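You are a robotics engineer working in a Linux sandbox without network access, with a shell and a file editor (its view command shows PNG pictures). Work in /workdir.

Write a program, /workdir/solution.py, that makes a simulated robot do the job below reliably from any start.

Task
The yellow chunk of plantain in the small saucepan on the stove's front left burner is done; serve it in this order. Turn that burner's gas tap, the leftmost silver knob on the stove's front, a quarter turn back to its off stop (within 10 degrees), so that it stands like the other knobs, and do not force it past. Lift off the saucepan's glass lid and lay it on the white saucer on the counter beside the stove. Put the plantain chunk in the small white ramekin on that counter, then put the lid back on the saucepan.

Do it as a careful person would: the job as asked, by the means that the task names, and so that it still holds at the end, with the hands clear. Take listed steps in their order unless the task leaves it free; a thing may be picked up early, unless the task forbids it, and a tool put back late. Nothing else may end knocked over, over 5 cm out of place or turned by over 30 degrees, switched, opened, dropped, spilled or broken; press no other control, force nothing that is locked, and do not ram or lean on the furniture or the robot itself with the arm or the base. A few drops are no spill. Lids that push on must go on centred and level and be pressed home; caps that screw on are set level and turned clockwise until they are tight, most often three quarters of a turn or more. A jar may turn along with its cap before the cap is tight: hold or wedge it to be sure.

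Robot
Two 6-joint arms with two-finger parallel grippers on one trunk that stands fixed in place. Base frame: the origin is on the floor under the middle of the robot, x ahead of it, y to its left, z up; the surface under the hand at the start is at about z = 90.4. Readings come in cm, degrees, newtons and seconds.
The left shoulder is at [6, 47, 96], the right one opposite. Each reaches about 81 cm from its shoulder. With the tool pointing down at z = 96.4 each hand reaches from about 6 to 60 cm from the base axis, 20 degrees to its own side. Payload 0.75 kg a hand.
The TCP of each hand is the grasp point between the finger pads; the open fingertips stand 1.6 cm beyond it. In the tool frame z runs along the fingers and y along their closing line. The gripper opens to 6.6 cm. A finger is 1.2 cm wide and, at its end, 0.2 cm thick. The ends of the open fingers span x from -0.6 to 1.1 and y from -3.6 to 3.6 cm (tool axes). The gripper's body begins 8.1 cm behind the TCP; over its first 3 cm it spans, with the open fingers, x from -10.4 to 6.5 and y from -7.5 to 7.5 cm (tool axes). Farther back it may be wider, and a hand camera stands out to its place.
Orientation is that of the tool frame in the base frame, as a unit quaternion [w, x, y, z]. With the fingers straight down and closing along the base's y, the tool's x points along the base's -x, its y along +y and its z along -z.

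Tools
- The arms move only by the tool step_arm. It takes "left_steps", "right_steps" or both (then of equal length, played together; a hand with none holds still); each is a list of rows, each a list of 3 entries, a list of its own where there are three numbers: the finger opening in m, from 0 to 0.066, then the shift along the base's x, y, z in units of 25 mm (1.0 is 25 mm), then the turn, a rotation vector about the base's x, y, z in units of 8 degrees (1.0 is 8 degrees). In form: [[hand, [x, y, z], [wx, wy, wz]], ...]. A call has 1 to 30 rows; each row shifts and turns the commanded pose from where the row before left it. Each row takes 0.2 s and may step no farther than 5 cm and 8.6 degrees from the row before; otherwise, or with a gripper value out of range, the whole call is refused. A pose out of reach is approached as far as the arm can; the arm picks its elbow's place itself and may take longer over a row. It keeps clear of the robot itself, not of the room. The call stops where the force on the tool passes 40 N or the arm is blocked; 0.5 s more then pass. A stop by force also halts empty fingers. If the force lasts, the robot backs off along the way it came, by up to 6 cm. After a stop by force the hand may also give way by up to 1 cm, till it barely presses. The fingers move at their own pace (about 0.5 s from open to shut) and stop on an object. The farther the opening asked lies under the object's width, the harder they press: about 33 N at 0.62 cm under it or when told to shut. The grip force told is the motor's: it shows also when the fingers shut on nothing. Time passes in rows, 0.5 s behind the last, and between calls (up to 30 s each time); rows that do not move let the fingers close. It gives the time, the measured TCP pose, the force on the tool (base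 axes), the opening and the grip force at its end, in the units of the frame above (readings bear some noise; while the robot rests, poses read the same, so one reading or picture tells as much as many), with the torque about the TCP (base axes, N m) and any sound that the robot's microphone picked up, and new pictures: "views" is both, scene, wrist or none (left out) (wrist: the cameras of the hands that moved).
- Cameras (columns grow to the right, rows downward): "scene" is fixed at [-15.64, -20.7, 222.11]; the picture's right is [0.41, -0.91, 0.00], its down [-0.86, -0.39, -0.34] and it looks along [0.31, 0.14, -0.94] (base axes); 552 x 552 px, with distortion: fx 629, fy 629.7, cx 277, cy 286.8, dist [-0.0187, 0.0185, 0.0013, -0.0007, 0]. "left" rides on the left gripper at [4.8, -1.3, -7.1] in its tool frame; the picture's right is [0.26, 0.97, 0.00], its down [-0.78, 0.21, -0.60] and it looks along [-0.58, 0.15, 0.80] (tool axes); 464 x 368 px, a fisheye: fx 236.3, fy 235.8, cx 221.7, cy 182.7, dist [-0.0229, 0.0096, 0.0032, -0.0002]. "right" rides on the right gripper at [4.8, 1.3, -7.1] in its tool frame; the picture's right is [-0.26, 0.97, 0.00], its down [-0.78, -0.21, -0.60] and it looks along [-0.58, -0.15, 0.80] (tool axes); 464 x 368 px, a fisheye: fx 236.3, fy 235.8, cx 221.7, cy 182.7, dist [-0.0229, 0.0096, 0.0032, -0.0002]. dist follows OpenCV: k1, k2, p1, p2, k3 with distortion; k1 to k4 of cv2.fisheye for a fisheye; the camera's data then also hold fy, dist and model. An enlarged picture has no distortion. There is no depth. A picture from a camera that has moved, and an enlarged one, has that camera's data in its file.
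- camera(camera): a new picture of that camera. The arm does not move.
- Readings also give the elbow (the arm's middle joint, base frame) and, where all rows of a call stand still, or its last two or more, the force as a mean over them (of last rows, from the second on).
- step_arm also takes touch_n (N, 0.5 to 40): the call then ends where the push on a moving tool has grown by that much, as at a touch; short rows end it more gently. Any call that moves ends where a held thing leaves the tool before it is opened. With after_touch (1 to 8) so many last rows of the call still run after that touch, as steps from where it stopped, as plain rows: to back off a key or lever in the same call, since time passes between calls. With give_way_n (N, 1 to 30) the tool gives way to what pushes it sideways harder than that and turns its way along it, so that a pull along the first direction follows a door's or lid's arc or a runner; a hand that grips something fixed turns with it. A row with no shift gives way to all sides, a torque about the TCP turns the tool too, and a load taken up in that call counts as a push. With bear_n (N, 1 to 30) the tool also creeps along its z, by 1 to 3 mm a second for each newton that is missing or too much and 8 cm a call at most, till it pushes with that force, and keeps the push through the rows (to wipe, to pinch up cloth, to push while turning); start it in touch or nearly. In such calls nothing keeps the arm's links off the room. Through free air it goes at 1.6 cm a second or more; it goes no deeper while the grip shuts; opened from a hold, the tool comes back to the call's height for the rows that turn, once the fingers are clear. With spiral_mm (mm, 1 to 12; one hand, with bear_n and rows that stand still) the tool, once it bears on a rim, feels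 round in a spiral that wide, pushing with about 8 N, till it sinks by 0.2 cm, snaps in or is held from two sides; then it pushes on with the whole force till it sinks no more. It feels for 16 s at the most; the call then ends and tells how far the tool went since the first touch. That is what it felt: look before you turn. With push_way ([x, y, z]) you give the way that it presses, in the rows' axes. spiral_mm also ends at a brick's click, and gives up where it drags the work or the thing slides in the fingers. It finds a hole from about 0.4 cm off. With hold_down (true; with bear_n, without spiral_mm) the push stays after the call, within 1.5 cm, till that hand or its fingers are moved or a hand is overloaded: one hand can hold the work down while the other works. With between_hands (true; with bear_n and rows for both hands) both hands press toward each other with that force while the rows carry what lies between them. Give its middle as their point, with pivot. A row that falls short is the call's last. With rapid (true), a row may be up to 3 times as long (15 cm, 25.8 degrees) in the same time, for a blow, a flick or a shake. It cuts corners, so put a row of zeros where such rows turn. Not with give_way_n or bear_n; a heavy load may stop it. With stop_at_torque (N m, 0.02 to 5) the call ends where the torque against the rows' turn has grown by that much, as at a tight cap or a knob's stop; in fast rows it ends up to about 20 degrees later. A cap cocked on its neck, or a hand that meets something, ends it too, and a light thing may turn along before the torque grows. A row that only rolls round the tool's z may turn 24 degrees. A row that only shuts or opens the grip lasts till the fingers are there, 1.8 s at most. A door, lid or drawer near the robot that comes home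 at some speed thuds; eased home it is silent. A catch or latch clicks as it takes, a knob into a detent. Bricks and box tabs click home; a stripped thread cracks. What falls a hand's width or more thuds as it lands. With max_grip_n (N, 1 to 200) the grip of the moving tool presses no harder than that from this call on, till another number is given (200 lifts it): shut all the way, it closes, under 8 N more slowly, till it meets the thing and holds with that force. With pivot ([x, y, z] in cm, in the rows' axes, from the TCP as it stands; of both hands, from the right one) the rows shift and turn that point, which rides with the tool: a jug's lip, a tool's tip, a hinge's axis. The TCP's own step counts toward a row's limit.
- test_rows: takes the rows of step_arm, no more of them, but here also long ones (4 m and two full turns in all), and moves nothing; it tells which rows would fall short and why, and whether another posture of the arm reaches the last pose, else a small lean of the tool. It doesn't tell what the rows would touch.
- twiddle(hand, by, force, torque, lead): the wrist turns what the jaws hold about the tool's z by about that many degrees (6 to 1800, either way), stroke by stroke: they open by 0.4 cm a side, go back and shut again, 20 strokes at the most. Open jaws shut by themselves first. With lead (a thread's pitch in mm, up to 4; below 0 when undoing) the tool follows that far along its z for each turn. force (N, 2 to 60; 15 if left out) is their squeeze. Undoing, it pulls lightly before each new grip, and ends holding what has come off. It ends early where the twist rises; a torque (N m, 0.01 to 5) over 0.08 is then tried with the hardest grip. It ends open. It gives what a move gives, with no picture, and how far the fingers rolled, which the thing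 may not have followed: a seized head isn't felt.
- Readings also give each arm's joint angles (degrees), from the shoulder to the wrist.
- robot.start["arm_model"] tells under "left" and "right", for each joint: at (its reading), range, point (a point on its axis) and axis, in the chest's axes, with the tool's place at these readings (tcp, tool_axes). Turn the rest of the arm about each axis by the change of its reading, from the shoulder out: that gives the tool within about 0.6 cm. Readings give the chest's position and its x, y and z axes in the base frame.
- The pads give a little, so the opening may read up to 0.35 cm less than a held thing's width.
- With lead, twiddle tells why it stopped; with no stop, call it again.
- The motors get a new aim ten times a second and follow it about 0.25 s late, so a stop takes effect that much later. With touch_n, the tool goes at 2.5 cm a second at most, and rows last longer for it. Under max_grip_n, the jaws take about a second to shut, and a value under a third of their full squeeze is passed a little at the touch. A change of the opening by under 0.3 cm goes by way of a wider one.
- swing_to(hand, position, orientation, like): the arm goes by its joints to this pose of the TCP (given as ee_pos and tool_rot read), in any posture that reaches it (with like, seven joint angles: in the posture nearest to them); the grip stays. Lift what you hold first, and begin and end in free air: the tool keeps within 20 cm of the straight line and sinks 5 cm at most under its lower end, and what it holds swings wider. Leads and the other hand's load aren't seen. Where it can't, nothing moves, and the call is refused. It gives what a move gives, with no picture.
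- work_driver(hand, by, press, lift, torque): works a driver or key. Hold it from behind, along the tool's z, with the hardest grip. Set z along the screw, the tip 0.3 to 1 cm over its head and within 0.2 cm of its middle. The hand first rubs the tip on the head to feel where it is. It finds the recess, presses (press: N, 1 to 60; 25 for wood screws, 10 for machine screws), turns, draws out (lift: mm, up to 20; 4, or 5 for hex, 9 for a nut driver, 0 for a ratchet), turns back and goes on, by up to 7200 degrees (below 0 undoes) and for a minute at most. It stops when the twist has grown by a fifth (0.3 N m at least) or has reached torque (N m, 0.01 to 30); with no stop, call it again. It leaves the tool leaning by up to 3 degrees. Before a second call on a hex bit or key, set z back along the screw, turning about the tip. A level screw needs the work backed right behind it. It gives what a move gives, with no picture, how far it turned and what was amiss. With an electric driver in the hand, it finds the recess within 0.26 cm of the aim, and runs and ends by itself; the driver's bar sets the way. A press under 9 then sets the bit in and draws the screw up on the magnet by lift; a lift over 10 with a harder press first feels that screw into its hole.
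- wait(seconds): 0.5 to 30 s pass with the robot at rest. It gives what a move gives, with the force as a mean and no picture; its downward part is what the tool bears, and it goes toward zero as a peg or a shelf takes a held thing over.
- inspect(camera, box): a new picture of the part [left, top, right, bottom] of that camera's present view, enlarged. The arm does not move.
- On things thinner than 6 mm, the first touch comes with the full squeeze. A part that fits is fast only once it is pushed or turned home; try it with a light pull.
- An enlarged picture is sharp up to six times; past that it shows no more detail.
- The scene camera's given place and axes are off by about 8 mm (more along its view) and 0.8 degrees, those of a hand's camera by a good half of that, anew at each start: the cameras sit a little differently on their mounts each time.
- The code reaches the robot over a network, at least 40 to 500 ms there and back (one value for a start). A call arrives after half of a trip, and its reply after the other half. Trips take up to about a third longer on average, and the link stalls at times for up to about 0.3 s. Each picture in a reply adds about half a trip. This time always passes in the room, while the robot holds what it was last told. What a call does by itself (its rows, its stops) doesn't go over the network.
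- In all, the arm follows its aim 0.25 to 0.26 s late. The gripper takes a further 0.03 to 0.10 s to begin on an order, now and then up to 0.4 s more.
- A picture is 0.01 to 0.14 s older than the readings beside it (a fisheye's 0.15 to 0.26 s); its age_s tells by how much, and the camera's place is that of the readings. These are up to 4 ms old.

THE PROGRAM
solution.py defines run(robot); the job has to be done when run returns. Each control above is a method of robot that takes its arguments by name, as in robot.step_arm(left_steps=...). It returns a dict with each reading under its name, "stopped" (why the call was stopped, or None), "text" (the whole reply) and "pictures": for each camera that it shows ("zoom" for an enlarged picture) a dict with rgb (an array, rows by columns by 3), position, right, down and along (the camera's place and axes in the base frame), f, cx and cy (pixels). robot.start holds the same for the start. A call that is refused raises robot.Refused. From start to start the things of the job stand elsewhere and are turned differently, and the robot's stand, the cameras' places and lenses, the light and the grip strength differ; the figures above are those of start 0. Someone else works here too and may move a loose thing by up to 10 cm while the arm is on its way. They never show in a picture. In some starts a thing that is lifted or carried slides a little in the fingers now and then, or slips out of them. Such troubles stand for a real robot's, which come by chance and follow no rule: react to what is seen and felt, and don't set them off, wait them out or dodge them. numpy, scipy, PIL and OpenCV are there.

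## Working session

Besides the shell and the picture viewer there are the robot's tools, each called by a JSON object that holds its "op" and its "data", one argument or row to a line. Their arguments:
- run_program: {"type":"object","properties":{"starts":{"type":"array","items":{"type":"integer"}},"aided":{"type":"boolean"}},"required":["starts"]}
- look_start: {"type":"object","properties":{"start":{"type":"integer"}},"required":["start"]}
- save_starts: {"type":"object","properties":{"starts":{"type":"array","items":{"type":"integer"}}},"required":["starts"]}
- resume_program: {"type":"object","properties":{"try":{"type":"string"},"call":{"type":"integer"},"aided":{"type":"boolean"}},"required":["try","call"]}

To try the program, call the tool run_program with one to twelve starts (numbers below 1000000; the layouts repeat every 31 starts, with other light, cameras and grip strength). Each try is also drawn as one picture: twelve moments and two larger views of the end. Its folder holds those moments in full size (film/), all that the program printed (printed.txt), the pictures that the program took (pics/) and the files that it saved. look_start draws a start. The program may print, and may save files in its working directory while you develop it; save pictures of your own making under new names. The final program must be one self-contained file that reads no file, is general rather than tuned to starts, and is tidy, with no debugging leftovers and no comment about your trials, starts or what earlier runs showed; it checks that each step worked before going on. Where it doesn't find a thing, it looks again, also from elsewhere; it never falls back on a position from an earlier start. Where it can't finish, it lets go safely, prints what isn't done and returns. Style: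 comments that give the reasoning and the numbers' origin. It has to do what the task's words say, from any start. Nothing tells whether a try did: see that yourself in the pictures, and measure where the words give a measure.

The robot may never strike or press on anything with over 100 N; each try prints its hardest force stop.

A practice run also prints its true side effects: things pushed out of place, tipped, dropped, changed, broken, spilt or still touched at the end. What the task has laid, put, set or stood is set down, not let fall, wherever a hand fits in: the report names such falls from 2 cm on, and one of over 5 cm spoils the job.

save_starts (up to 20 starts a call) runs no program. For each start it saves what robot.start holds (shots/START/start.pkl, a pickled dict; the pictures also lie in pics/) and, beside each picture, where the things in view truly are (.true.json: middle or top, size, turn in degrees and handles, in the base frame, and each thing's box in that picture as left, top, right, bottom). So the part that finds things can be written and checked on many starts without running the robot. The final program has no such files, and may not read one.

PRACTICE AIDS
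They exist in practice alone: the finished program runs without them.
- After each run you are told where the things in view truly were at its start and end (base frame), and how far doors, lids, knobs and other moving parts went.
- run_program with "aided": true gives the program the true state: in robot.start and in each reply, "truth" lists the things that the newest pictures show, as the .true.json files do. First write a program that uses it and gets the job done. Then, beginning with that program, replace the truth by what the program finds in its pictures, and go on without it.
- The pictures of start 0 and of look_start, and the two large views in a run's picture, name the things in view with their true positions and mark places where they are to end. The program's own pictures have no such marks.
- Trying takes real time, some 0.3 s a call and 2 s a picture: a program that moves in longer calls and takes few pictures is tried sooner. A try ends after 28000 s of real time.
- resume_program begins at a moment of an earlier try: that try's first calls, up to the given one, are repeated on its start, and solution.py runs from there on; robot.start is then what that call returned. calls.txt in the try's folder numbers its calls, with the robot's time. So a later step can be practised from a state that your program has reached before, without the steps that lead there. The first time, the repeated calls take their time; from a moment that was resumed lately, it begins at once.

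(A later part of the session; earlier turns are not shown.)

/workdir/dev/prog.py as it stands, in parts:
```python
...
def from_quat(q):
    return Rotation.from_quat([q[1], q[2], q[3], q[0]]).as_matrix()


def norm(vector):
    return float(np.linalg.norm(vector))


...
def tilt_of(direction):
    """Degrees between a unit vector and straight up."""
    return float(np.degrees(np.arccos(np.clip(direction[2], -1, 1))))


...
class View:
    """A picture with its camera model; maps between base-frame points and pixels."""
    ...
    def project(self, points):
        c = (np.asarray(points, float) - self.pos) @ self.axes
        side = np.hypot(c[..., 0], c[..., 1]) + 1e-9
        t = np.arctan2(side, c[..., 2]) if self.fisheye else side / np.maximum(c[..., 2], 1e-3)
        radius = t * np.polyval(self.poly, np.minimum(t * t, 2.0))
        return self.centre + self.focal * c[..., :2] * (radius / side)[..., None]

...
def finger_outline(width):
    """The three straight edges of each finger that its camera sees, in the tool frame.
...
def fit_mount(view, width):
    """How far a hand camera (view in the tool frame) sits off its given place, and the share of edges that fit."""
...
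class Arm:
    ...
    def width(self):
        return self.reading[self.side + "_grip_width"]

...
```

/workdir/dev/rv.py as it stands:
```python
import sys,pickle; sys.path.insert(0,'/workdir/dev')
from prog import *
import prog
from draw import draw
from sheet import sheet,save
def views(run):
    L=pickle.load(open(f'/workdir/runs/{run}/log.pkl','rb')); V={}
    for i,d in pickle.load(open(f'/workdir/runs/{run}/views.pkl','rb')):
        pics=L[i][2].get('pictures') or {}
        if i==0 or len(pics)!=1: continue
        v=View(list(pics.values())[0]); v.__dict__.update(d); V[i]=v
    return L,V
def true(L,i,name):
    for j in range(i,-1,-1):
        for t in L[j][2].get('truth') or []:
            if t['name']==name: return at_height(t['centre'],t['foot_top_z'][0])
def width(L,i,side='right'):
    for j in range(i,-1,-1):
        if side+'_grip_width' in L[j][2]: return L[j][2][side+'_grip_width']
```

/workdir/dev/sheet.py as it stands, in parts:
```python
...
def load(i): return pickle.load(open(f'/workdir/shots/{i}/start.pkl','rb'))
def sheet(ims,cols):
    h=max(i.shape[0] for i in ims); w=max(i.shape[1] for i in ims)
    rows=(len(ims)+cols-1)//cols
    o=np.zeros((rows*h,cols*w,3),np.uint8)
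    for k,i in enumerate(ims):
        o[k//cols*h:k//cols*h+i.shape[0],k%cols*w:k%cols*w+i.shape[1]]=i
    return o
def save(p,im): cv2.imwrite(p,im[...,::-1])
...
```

View /workdir/dev/a.png

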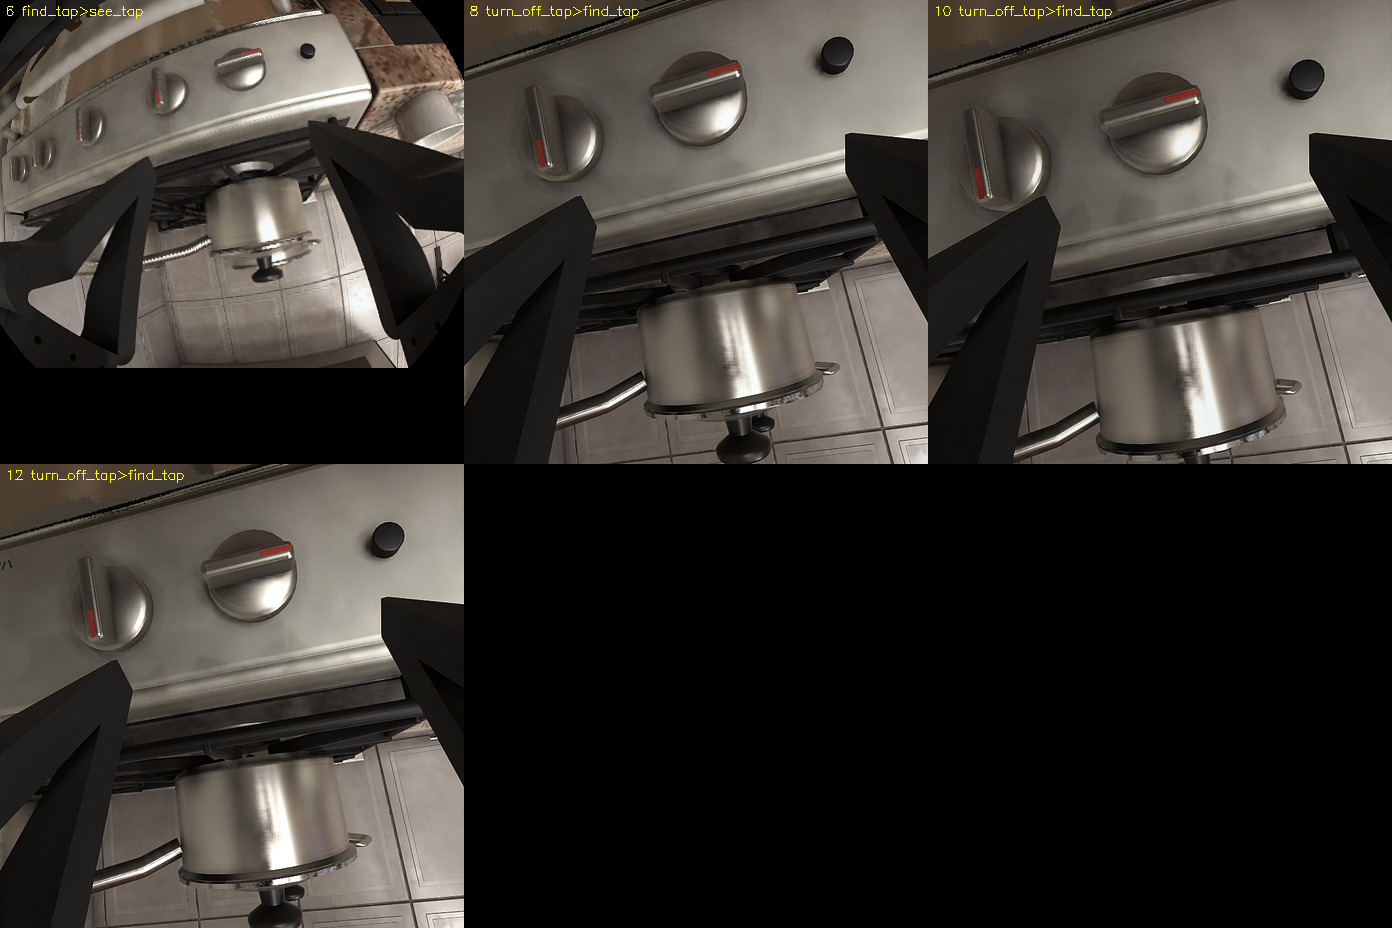

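```bash
cd /workdir/dev && grep -h "mount" ../runs/0{12,13,14,18,19,23,24,25,26,27}_*/trace.txt | awk '{print $NF}' | sort -n | tr '\n' ' ' ; cat > t20.py <<'EOF'
from t4 import *
import glob,os
rows=[]
for d in sorted(sum([glob.glob(f'/workdir/runs/{p}_start*') for p in sys.argv[1:]],[])):
    L=pickle.load(open(d+'/log.pkl','rb')); pts=[]
    for i,(n,k,r,who) in enumerate(L):
        if n!='step_arm' or 'bear_n' in k: continue
        h='right' if 'right_steps' in k else 'left'; sh=np.array([6,-47 if h=='right' else 47,96])
        ax=from_quat(r[h+'_tool_rot']); st=norm(np.array(r[h+'_ee_pos'])-20*ax[:,2]-sh)
        pts.append((st,norm(r[h+'_wrist_force']),tilt_of(-ax[:,2])))
    P=np.array(pts); 
    rows.append((P[:,1].max(),os.path.basename(d),[round(P[(P[:,0]>a)&(P[:,0]<=a+1),1].max(initial=0)) for a in np.arange(53,60)],round(P[:,0].max(),1),round(P[:,2].max())))
print(); print('stretch 53..60')
for r in sorted(rows,reverse=True)[:22]: print(*r[1:])
EOF
python3 t20.py 012 013 014 023 024 025 026 027
```

```text
0.39 0.42 0.43 0.43 0.44 0.44 0.46 0.46 0.46 0.46 0.46 0.47 0.47 0.47 0.47 0.49 0.49 0.49 0.49 0.49 0.49 0.49 0.49 0.49 0.50 0.50 0.51 0.53 0.56 0.58 0.61 0.64 0.71 0.71 0.71 0.72 0.74 0.74 0.74 0.75 0.75 0.76 0.78 0.78 0.78 0.78 0.78 0.78 0.81 0.81 0.81 0.81 0.81 0.81 0.82 0.82 0.82 0.82 0.83 0.83 0.83 0.83 0.83 0.85 0.85 0.86 0.86 0.86 0.86 0.86 0.88 0.88 0.88 0.89 0.89 0.89 0.89 0.89 0.90 0.90 0.90 0.90 0.92 0.92 0.92 0.93 0.93 0.96 0.96 0.97 0.97 0.97 0.99 0.99 0.99 0.99 1.00 
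stretch 53..60
024_start0 [40, 39, 29, 30, 0, 0, 0] 56.9 41
027_start120 [22, 26, 31, 32, 31, 38, 38] 59.6 50
024_start1 [25, 9, 27, 32, 35, 36, 37] 59.0 42
027_start122 [24, 27, 30, 30, 29, 36, 35] 60.1 44
012_start5 [31, 26, 32, 32, 34, 36, 35] 60.6 45
026_start4 [25, 31, 29, 31, 30, 35, 36] 60.1 42
025_start4 [25, 18, 28, 30, 33, 34, 36] 60.6 42
027_start123 [24, 19, 30, 29, 30, 31, 35] 59.6 52
014_start15 [28, 24, 29, 31, 34, 35, 0] 58.5 49
014_start17 [23, 0, 29, 31, 31, 34, 0] 58.8 48
026_start1 [8, 26, 27, 29, 34, 34, 0] 58.5 42
012_start6 [26, 27, 31, 30, 34, 19, 0] 58.1 42
027_start117 [28, 24, 28, 30, 34, 31, 0] 58.3 43
027_start116 [27, 23, 28, 31, 34, 33, 32] 59.0 45
013_start15 [27, 25, 29, 29, 32, 34, 0] 58.9 51
012_start13 [25, 26, 29, 30, 32, 34, 0] 58.8 50
023_start50 [26, 24, 26, 32, 32, 31, 34] 59.5 45
024_start4 [24, 20, 28, 30, 31, 34, 34] 59.2 43
027_start121 [25, 25, 26, 27, 32, 33, 0] 58.1 43
027_start113 [25, 28, 30, 30, 33, 26, 0] 58.0 44
024_start2 [28, 27, 28, 30, 24, 33, 0] 58.3 41
012_start11 [20, 27, 27, 33, 33, 32, 0] 58.6 44
```

```bash
cd /workdir/dev && cat > t21.py <<'EOF'
from t4 import *
import glob,os
for d in sorted(sum([glob.glob(f'/workdir/runs/{p}_start*') for p in ('027','023')],[])):
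    run=os.path.basename(d); L=pickle.load(open(d+'/log.pkl','rb')); st=L[0][2]
    for side in ('right','left'):
        R0=from_quat(st[side+'_tool_rot']); v0=View(st['pictures'][side]); mp=R0.T@(v0.pos-st[side+'_ee_pos']); ma=R0.T@v0.axes
        out=[]
        for i,(n,k,r,who) in enumerate(L):
            if k.get('camera')!=side or width(L,i,side)<6.4: continue
            v=View(list(r['pictures'].values())[0])
            if n=='inspect':
                Ra=from_quat([x for _,_,x,_ in L[:i] if side+'_tool_rot' in x][-1][side+'_tool_rot']); v.pos,v.axes=mp,Ra.T@v.axes
                if len([o for o in out if o[0]=='Z'])>=2: continue
            else:
                v.pos,v.axes=mp,ma
                if len([o for o in out if o[0]=='f'])>=4: continue
            s,sh=fit_mount(v,width(L,i,side)); out.append(('Z' if n=='inspect' else 'f',s,sh))
        if any(o[0]=='Z' for o in out):
            ref=max([o for o in out if o[0]=='Z'],key=lambda o:o[2])[1]
            print(run,side,ref,' '.join(f'{t}:{sh:.2f}/{norm(s-ref):.2f}' for t,s,sh in out))
EOF
python3 t21.py
```

```text
023_start25 right [-0.75 -0.14  0.31] f:0.38/2.20 f:0.83/0.02 Z:0.83/0.00 f:0.89/0.03 f:0.94/0.03
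023_start25 left [-0.07  0.16 -0.27] Z:0.97/0.00 f:0.56/1.05 f:0.85/0.01 f:0.90/0.02 f:0.88/0.06
023_start41 right [ 0.33 -0.08 -0.55] f:0.61/2.17 f:0.86/0.03 Z:0.69/0.00 f:0.94/0.04 f:0.96/0.03
023_start47 right [ 0.36  0.29 -0.94] f:0.79/0.05 Z:0.86/0.00 f:0.89/0.04 f:0.93/0.06 f:0.92/0.04
023_start47 left [ 0.53 -0.16 -0.49] Z:0.83/0.00 f:0.61/0.59 f:0.43/2.90 f:0.72/0.07 f:0.43/2.53
023_start50 right [ 0.14  0.35 -0.23] f:0.69/0.04 Z:0.92/0.00 f:0.90/0.04 f:0.94/0.06 f:0.93/0.08
023_start50 left [-0.72  0.34  0.18] Z:0.47/0.91 Z:0.64/0.00 f:0.64/0.62 f:0.67/0.79 f:0.67/0.81 f:0.62/0.76
027_start113 right [-0.42  0.01  0.2 ] f:0.88/0.03 Z:0.75/0.00 f:0.90/0.03 f:0.99/0.07 f:0.92/0.10
027_start113 left [ 0.17  0.02 -0.22] Z:0.99/0.00 f:0.61/0.08 f:0.46/0.33 f:0.76/0.05 f:0.86/0.04
027_start114 right [-0.2  -0.51  0.53] f:0.65/0.04 Z:0.50/0.04 Z:0.54/0.00 f:0.71/1.23 f:0.71/1.23 f:0.69/1.24
027_start116 right [ 0.12 -0.05  0.93] f:0.60/1.19 Z:0.81/0.00 f:0.93/0.04 f:0.94/0.07 f:0.93/0.04
027_start116 left [-0.83 -0.2  -0.06] Z:0.92/0.00 f:0.65/0.06 f:0.69/0.05 f:0.86/0.03 f:0.92/0.02
027_start117 right [-0.22 -0.09  0.84] f:0.86/0.04 Z:0.65/0.00 Z:0.64/0.02 f:0.92/0.03 f:0.97/0.05 f:0.94/0.06
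027_start119 right [-0.45 -0.32  0.86] f:0.51/4.35 Z:0.72/0.00 f:0.94/0.01 f:0.97/0.05 f:0.97/0.03
027_start120 right [ 0.61  0.17 -1.41] f:0.54/1.25 Z:0.90/0.00 f:0.90/0.02 f:0.96/0.01 f:0.92/0.09
027_start120 left [ 0.79 -1.14 -1.43] Z:0.44/0.00 f:0.46/0.04 Z:0.36/0.10 f:0.44/0.29 f:0.81/2.61 f:0.90/2.61
027_start121 right [-0.24 -0.41  0.08] f:0.50/1.09 Z:0.85/0.00 f:0.94/0.05 f:0.97/0.06 f:0.94/0.04
027_start122 right [ 0.1  -0.4   0.13] f:0.44/2.74 Z:0.81/0.00 f:0.89/0.04 f:0.97/0.09 f:0.97/0.08
027_start122 left [-0.25 -0.2  -0.11] Z:0.96/0.00 f:0.81/0.02 f:0.46/1.99 f:0.61/1.56 f:0.83/0.05
027_start123 right [-0.51  0.36  0.27] f:0.90/0.02 Z:0.86/0.00 f:0.89/0.02 f:0.97/0.05 f:0.93/0.08
```

```bash
cd /workdir/dev && cat > t22.py <<'EOF'
from t4 import *
import glob,os
ims=[]
for d in sorted(sum([glob.glob(f'/workdir/runs/{p}_start*') for p in sys.argv[1:]],[])):
    run=os.path.basename(d); L=pickle.load(open(d+'/log.pkl','rb')); st=L[0][2]
    for side in ('right','left'):
        R0=from_quat(st[side+'_tool_rot']); P=dict(st['pictures'][side]); v0=View(P); mp=R0.T@(v0.pos-st[side+'_ee_pos']); ma=R0.T@v0.axes
        pics=[P['rgb']]+[r['pictures'][side]['rgb'] for i,(n,k,r,who) in enumerate(L) if n=='camera' and k.get('camera')==side and width(L,i,side)>6.5]
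        if len(pics)<3: continue
        out=[]
        for k in (1,2,3,4,5,len(pics)):
            P['rgb']=np.max(pics[:k],0); v=View(P); v.pos,v.axes=mp,ma; out.append(fit_mount(v,6.6))
            if k==3 and (run,side) in (('023_start50','left'),('027_start114','right'),('027_start120','left'),('023_start47','left')):
                im=cv2.resize(v.rgb,None,fx=2,fy=2)
                for p in v.project(finger_outline(6.6)[0]-out[-1][0]): cv2.circle(im,(int(2*p[0]+1),int(2*p[1]+1)),1,(255,0,0),-1)
                ims.append(im)
        print(run,side,out[-1][0],' '.join(f'{sh:.2f}/{norm(s-out[-1][0]):.2f}' for s,sh in out))
if ims: save('/tmp/a.png',sheet(ims,2))
EOF
python3 t22.py 023 027
```

```text
023_start25 right [-0.78 -0.13  0.34] 0.39/2.57 0.33/2.53 0.90/0.01 1.00/0.01 1.00/0.01 1.00/0.00
023_start25 left [-0.05  0.17 -0.28] 0.99/0.00 1.00/0.00 1.00/0.00 1.00/0.00 1.00/0.00 1.00/0.00
023_start41 right [ 0.3  -0.06 -0.54] 0.65/2.02 0.65/2.02 0.88/0.02 0.93/0.01 0.99/0.01 1.00/0.00
023_start47 right [ 0.32  0.31 -0.9 ] 0.32/1.64 0.82/0.01 0.96/0.02 1.00/0.02 1.00/0.02 1.00/0.00
023_start47 left [ 0.54 -0.13 -0.51] 0.99/0.02 0.99/0.02 0.99/0.02 1.00/0.02 1.00/0.02 1.00/0.00
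023_start50 right [ 0.12  0.38 -0.22] 0.29/1.16 0.72/0.02 0.96/0.02 1.00/0.01 1.00/0.01 1.00/0.00
023_start50 left [-0.92  0.59  0.88] 0.65/0.11 0.71/0.12 0.69/0.10 0.69/0.12 0.68/0.07 0.61/0.00
027_start113 right [-0.44  0.04  0.25] 0.43/0.67 0.99/0.02 1.00/0.01 1.00/0.01 1.00/0.01 1.00/0.00
027_start113 left [ 0.17  0.05 -0.27] 1.00/0.03 1.00/0.02 0.99/0.02 1.00/0.02 1.00/0.01 1.00/0.00
027_start114 right [-0.2  -0.47  0.58] 0.43/3.18 0.65/0.04 0.68/0.04 0.75/0.03 0.74/0.04 0.78/0.00
027_start116 right [ 0.12 -0.01  0.92] 0.53/3.12 0.74/0.02 0.97/0.02 1.00/0.01 1.00/0.01 1.00/0.00
027_start116 left [-0.81 -0.18 -0.09] 1.00/0.01 0.99/0.00 1.00/0.01 1.00/0.01 1.00/0.01 1.00/0.00
027_start117 right [-0.23 -0.09  0.81] 0.46/3.65 0.89/0.02 0.96/0.01 1.00/0.00 1.00/0.01 1.00/0.00
027_start119 right [-0.45 -0.31  0.87] 0.49/3.55 0.49/3.72 1.00/0.01 1.00/0.01 1.00/0.01 1.00/0.00
027_start120 right [ 0.6   0.16 -1.41] 0.40/2.83 0.76/0.03 1.00/0.03 1.00/0.03 1.00/0.03 1.00/0.00
027_start120 left [-0.4   0.03  0.57] 0.99/0.02 0.97/0.01 0.96/0.01 0.96/0.01 0.96/0.01 0.97/0.00
027_start121 right [-0.27 -0.37  0.08] 0.53/1.65 0.50/2.14 0.99/0.01 0.99/0.00 0.99/0.00 1.00/0.00
027_start122 right [ 0.13 -0.36  0.09] 0.78/0.02 0.90/0.01 0.99/0.01 1.00/0.01 1.00/0.01 1.00/0.00
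027_start122 left [-0.27 -0.19 -0.07] 0.99/0.02 0.99/0.01 0.99/0.01 0.99/0.01 1.00/0.00 1.00/0.00
027_start123 right [-0.53  0.35  0.31] 0.36/2.01 0.92/0.02 0.94/0.02 0.99/0.02 0.99/0.02 1.00/0.00
```

View /tmp/a.png

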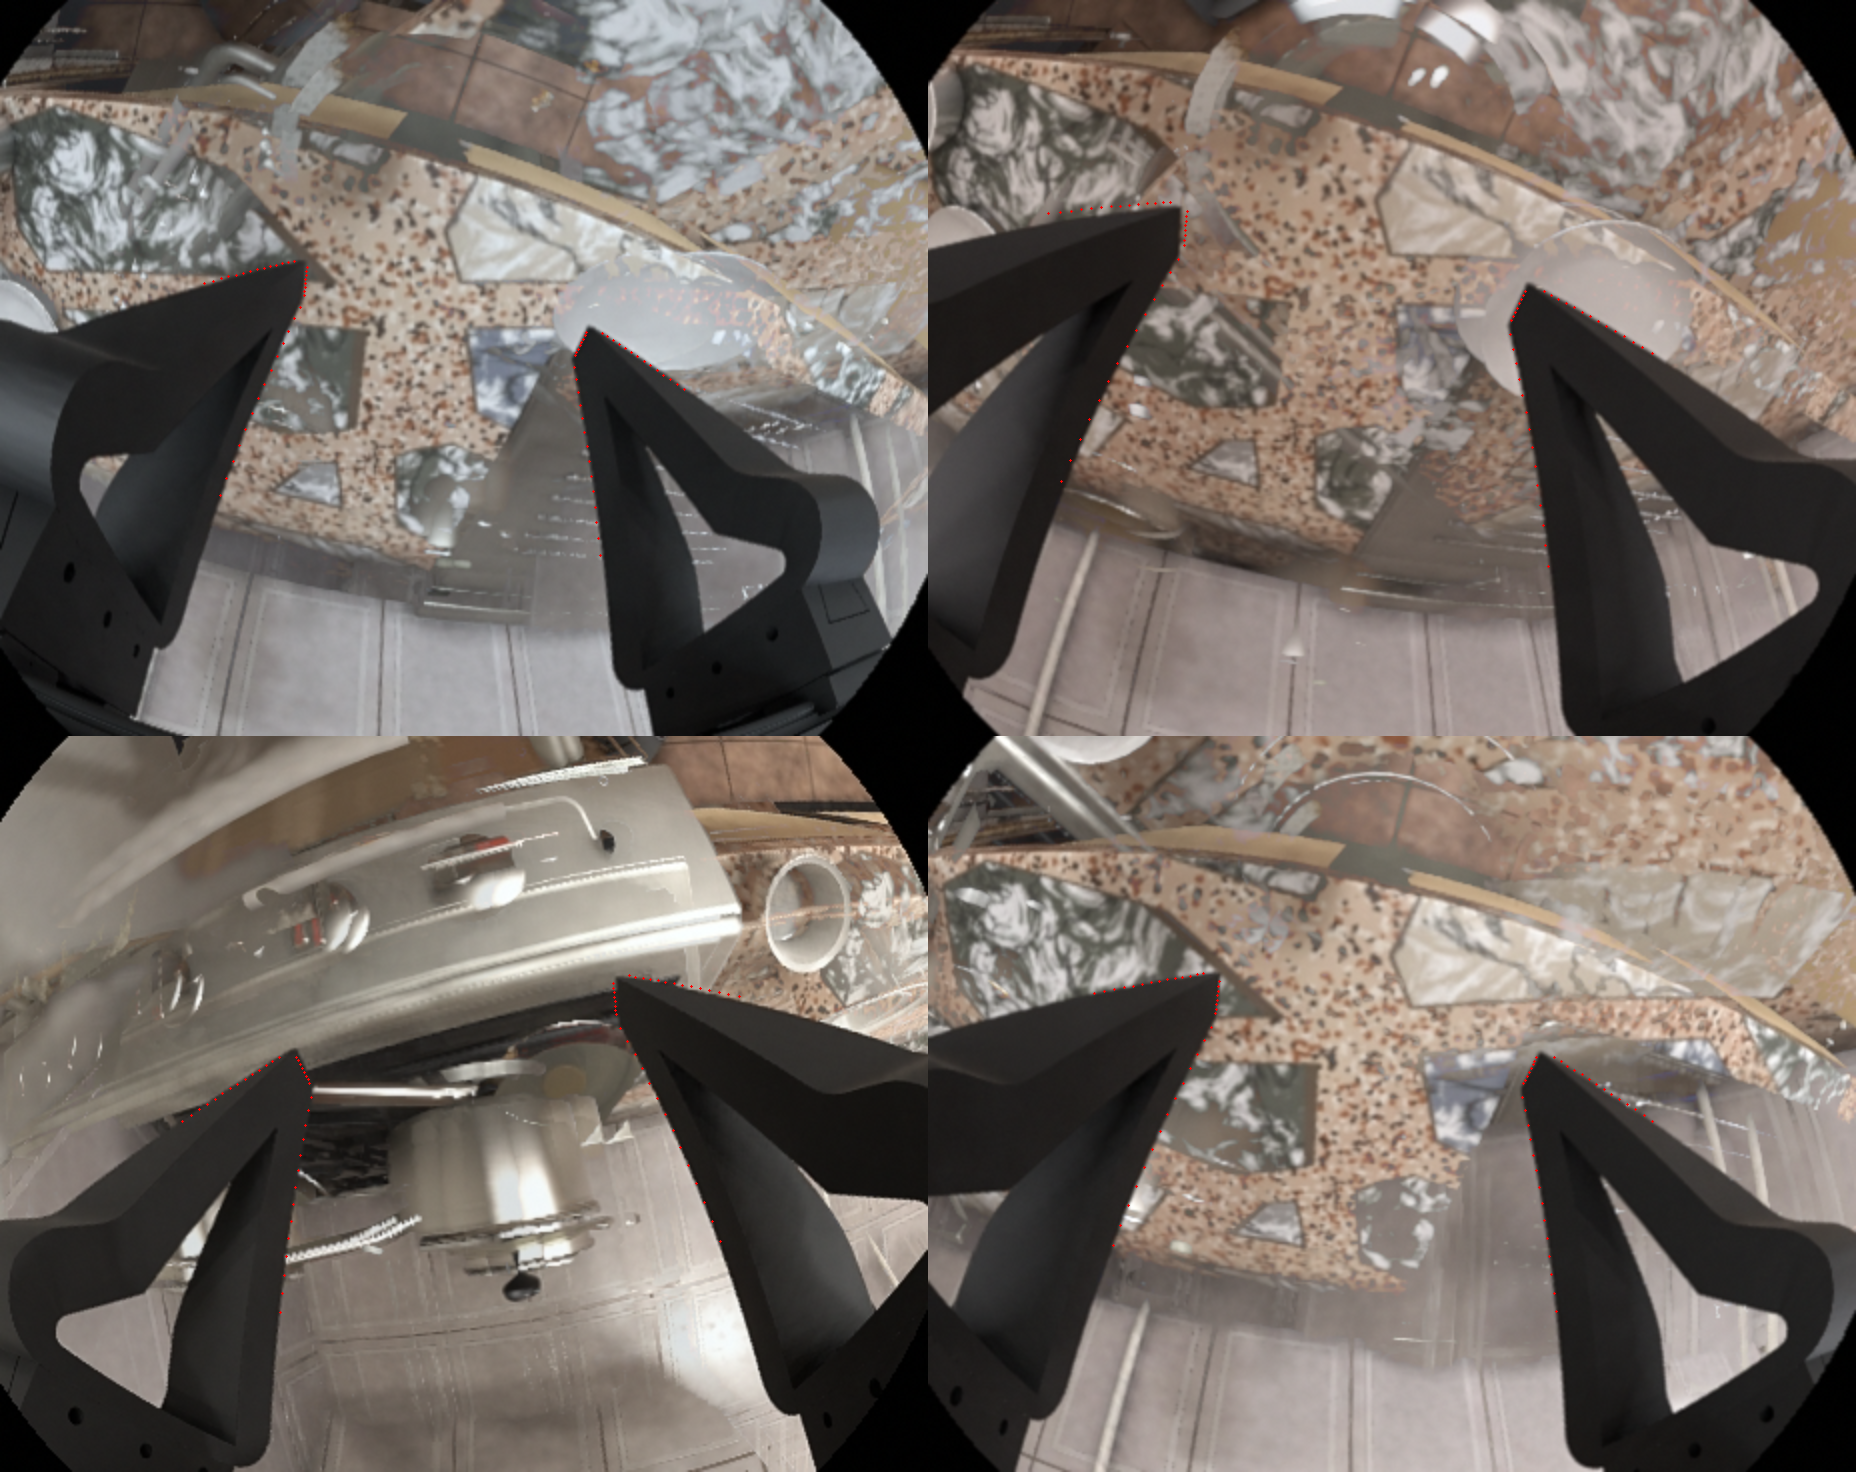

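```bash
cd /workdir; ls; ls src dev; wc -l src/*
```

```text
__pycache__
dev
pics
runs
shots
solution.py
src
start0
dev:
a.png
b.png
build.sh
cal_lid.py
core.py
draw.py
ed.py
exp_head.py
fault.py
finger0.py
finger1.py
geo.py
knob1.py
lg.py
mkfault.py
only_tap.py
prog.py
rec.py
rv.py
scores.py
see_hand.py
sheet.py
showlog.py
src_012
strip.py
sum.py
t1.py
t10.py
t11.py
t12.py
t13.py
t14.py
t15.py
t16.py
t17.py
t18.py
t19.py
t2.py
t20.py
t21.py
t22.py
t3.py
t4.py
t5.py
t6.py
t7.py
t8.py
t9.py
t_scene.py
t_wrist.py
x_probe.py
x_probe2.py

src:
10_base.py
15_shapes.py
20_arm.py
30_tap.py
40_cook.py
90_run.py
  217 src/10_base.py
  173 src/15_shapes.py
  179 src/20_arm.py
  184 src/30_tap.py
  516 src/40_cook.py
   19 src/90_run.py
 1288 total
```

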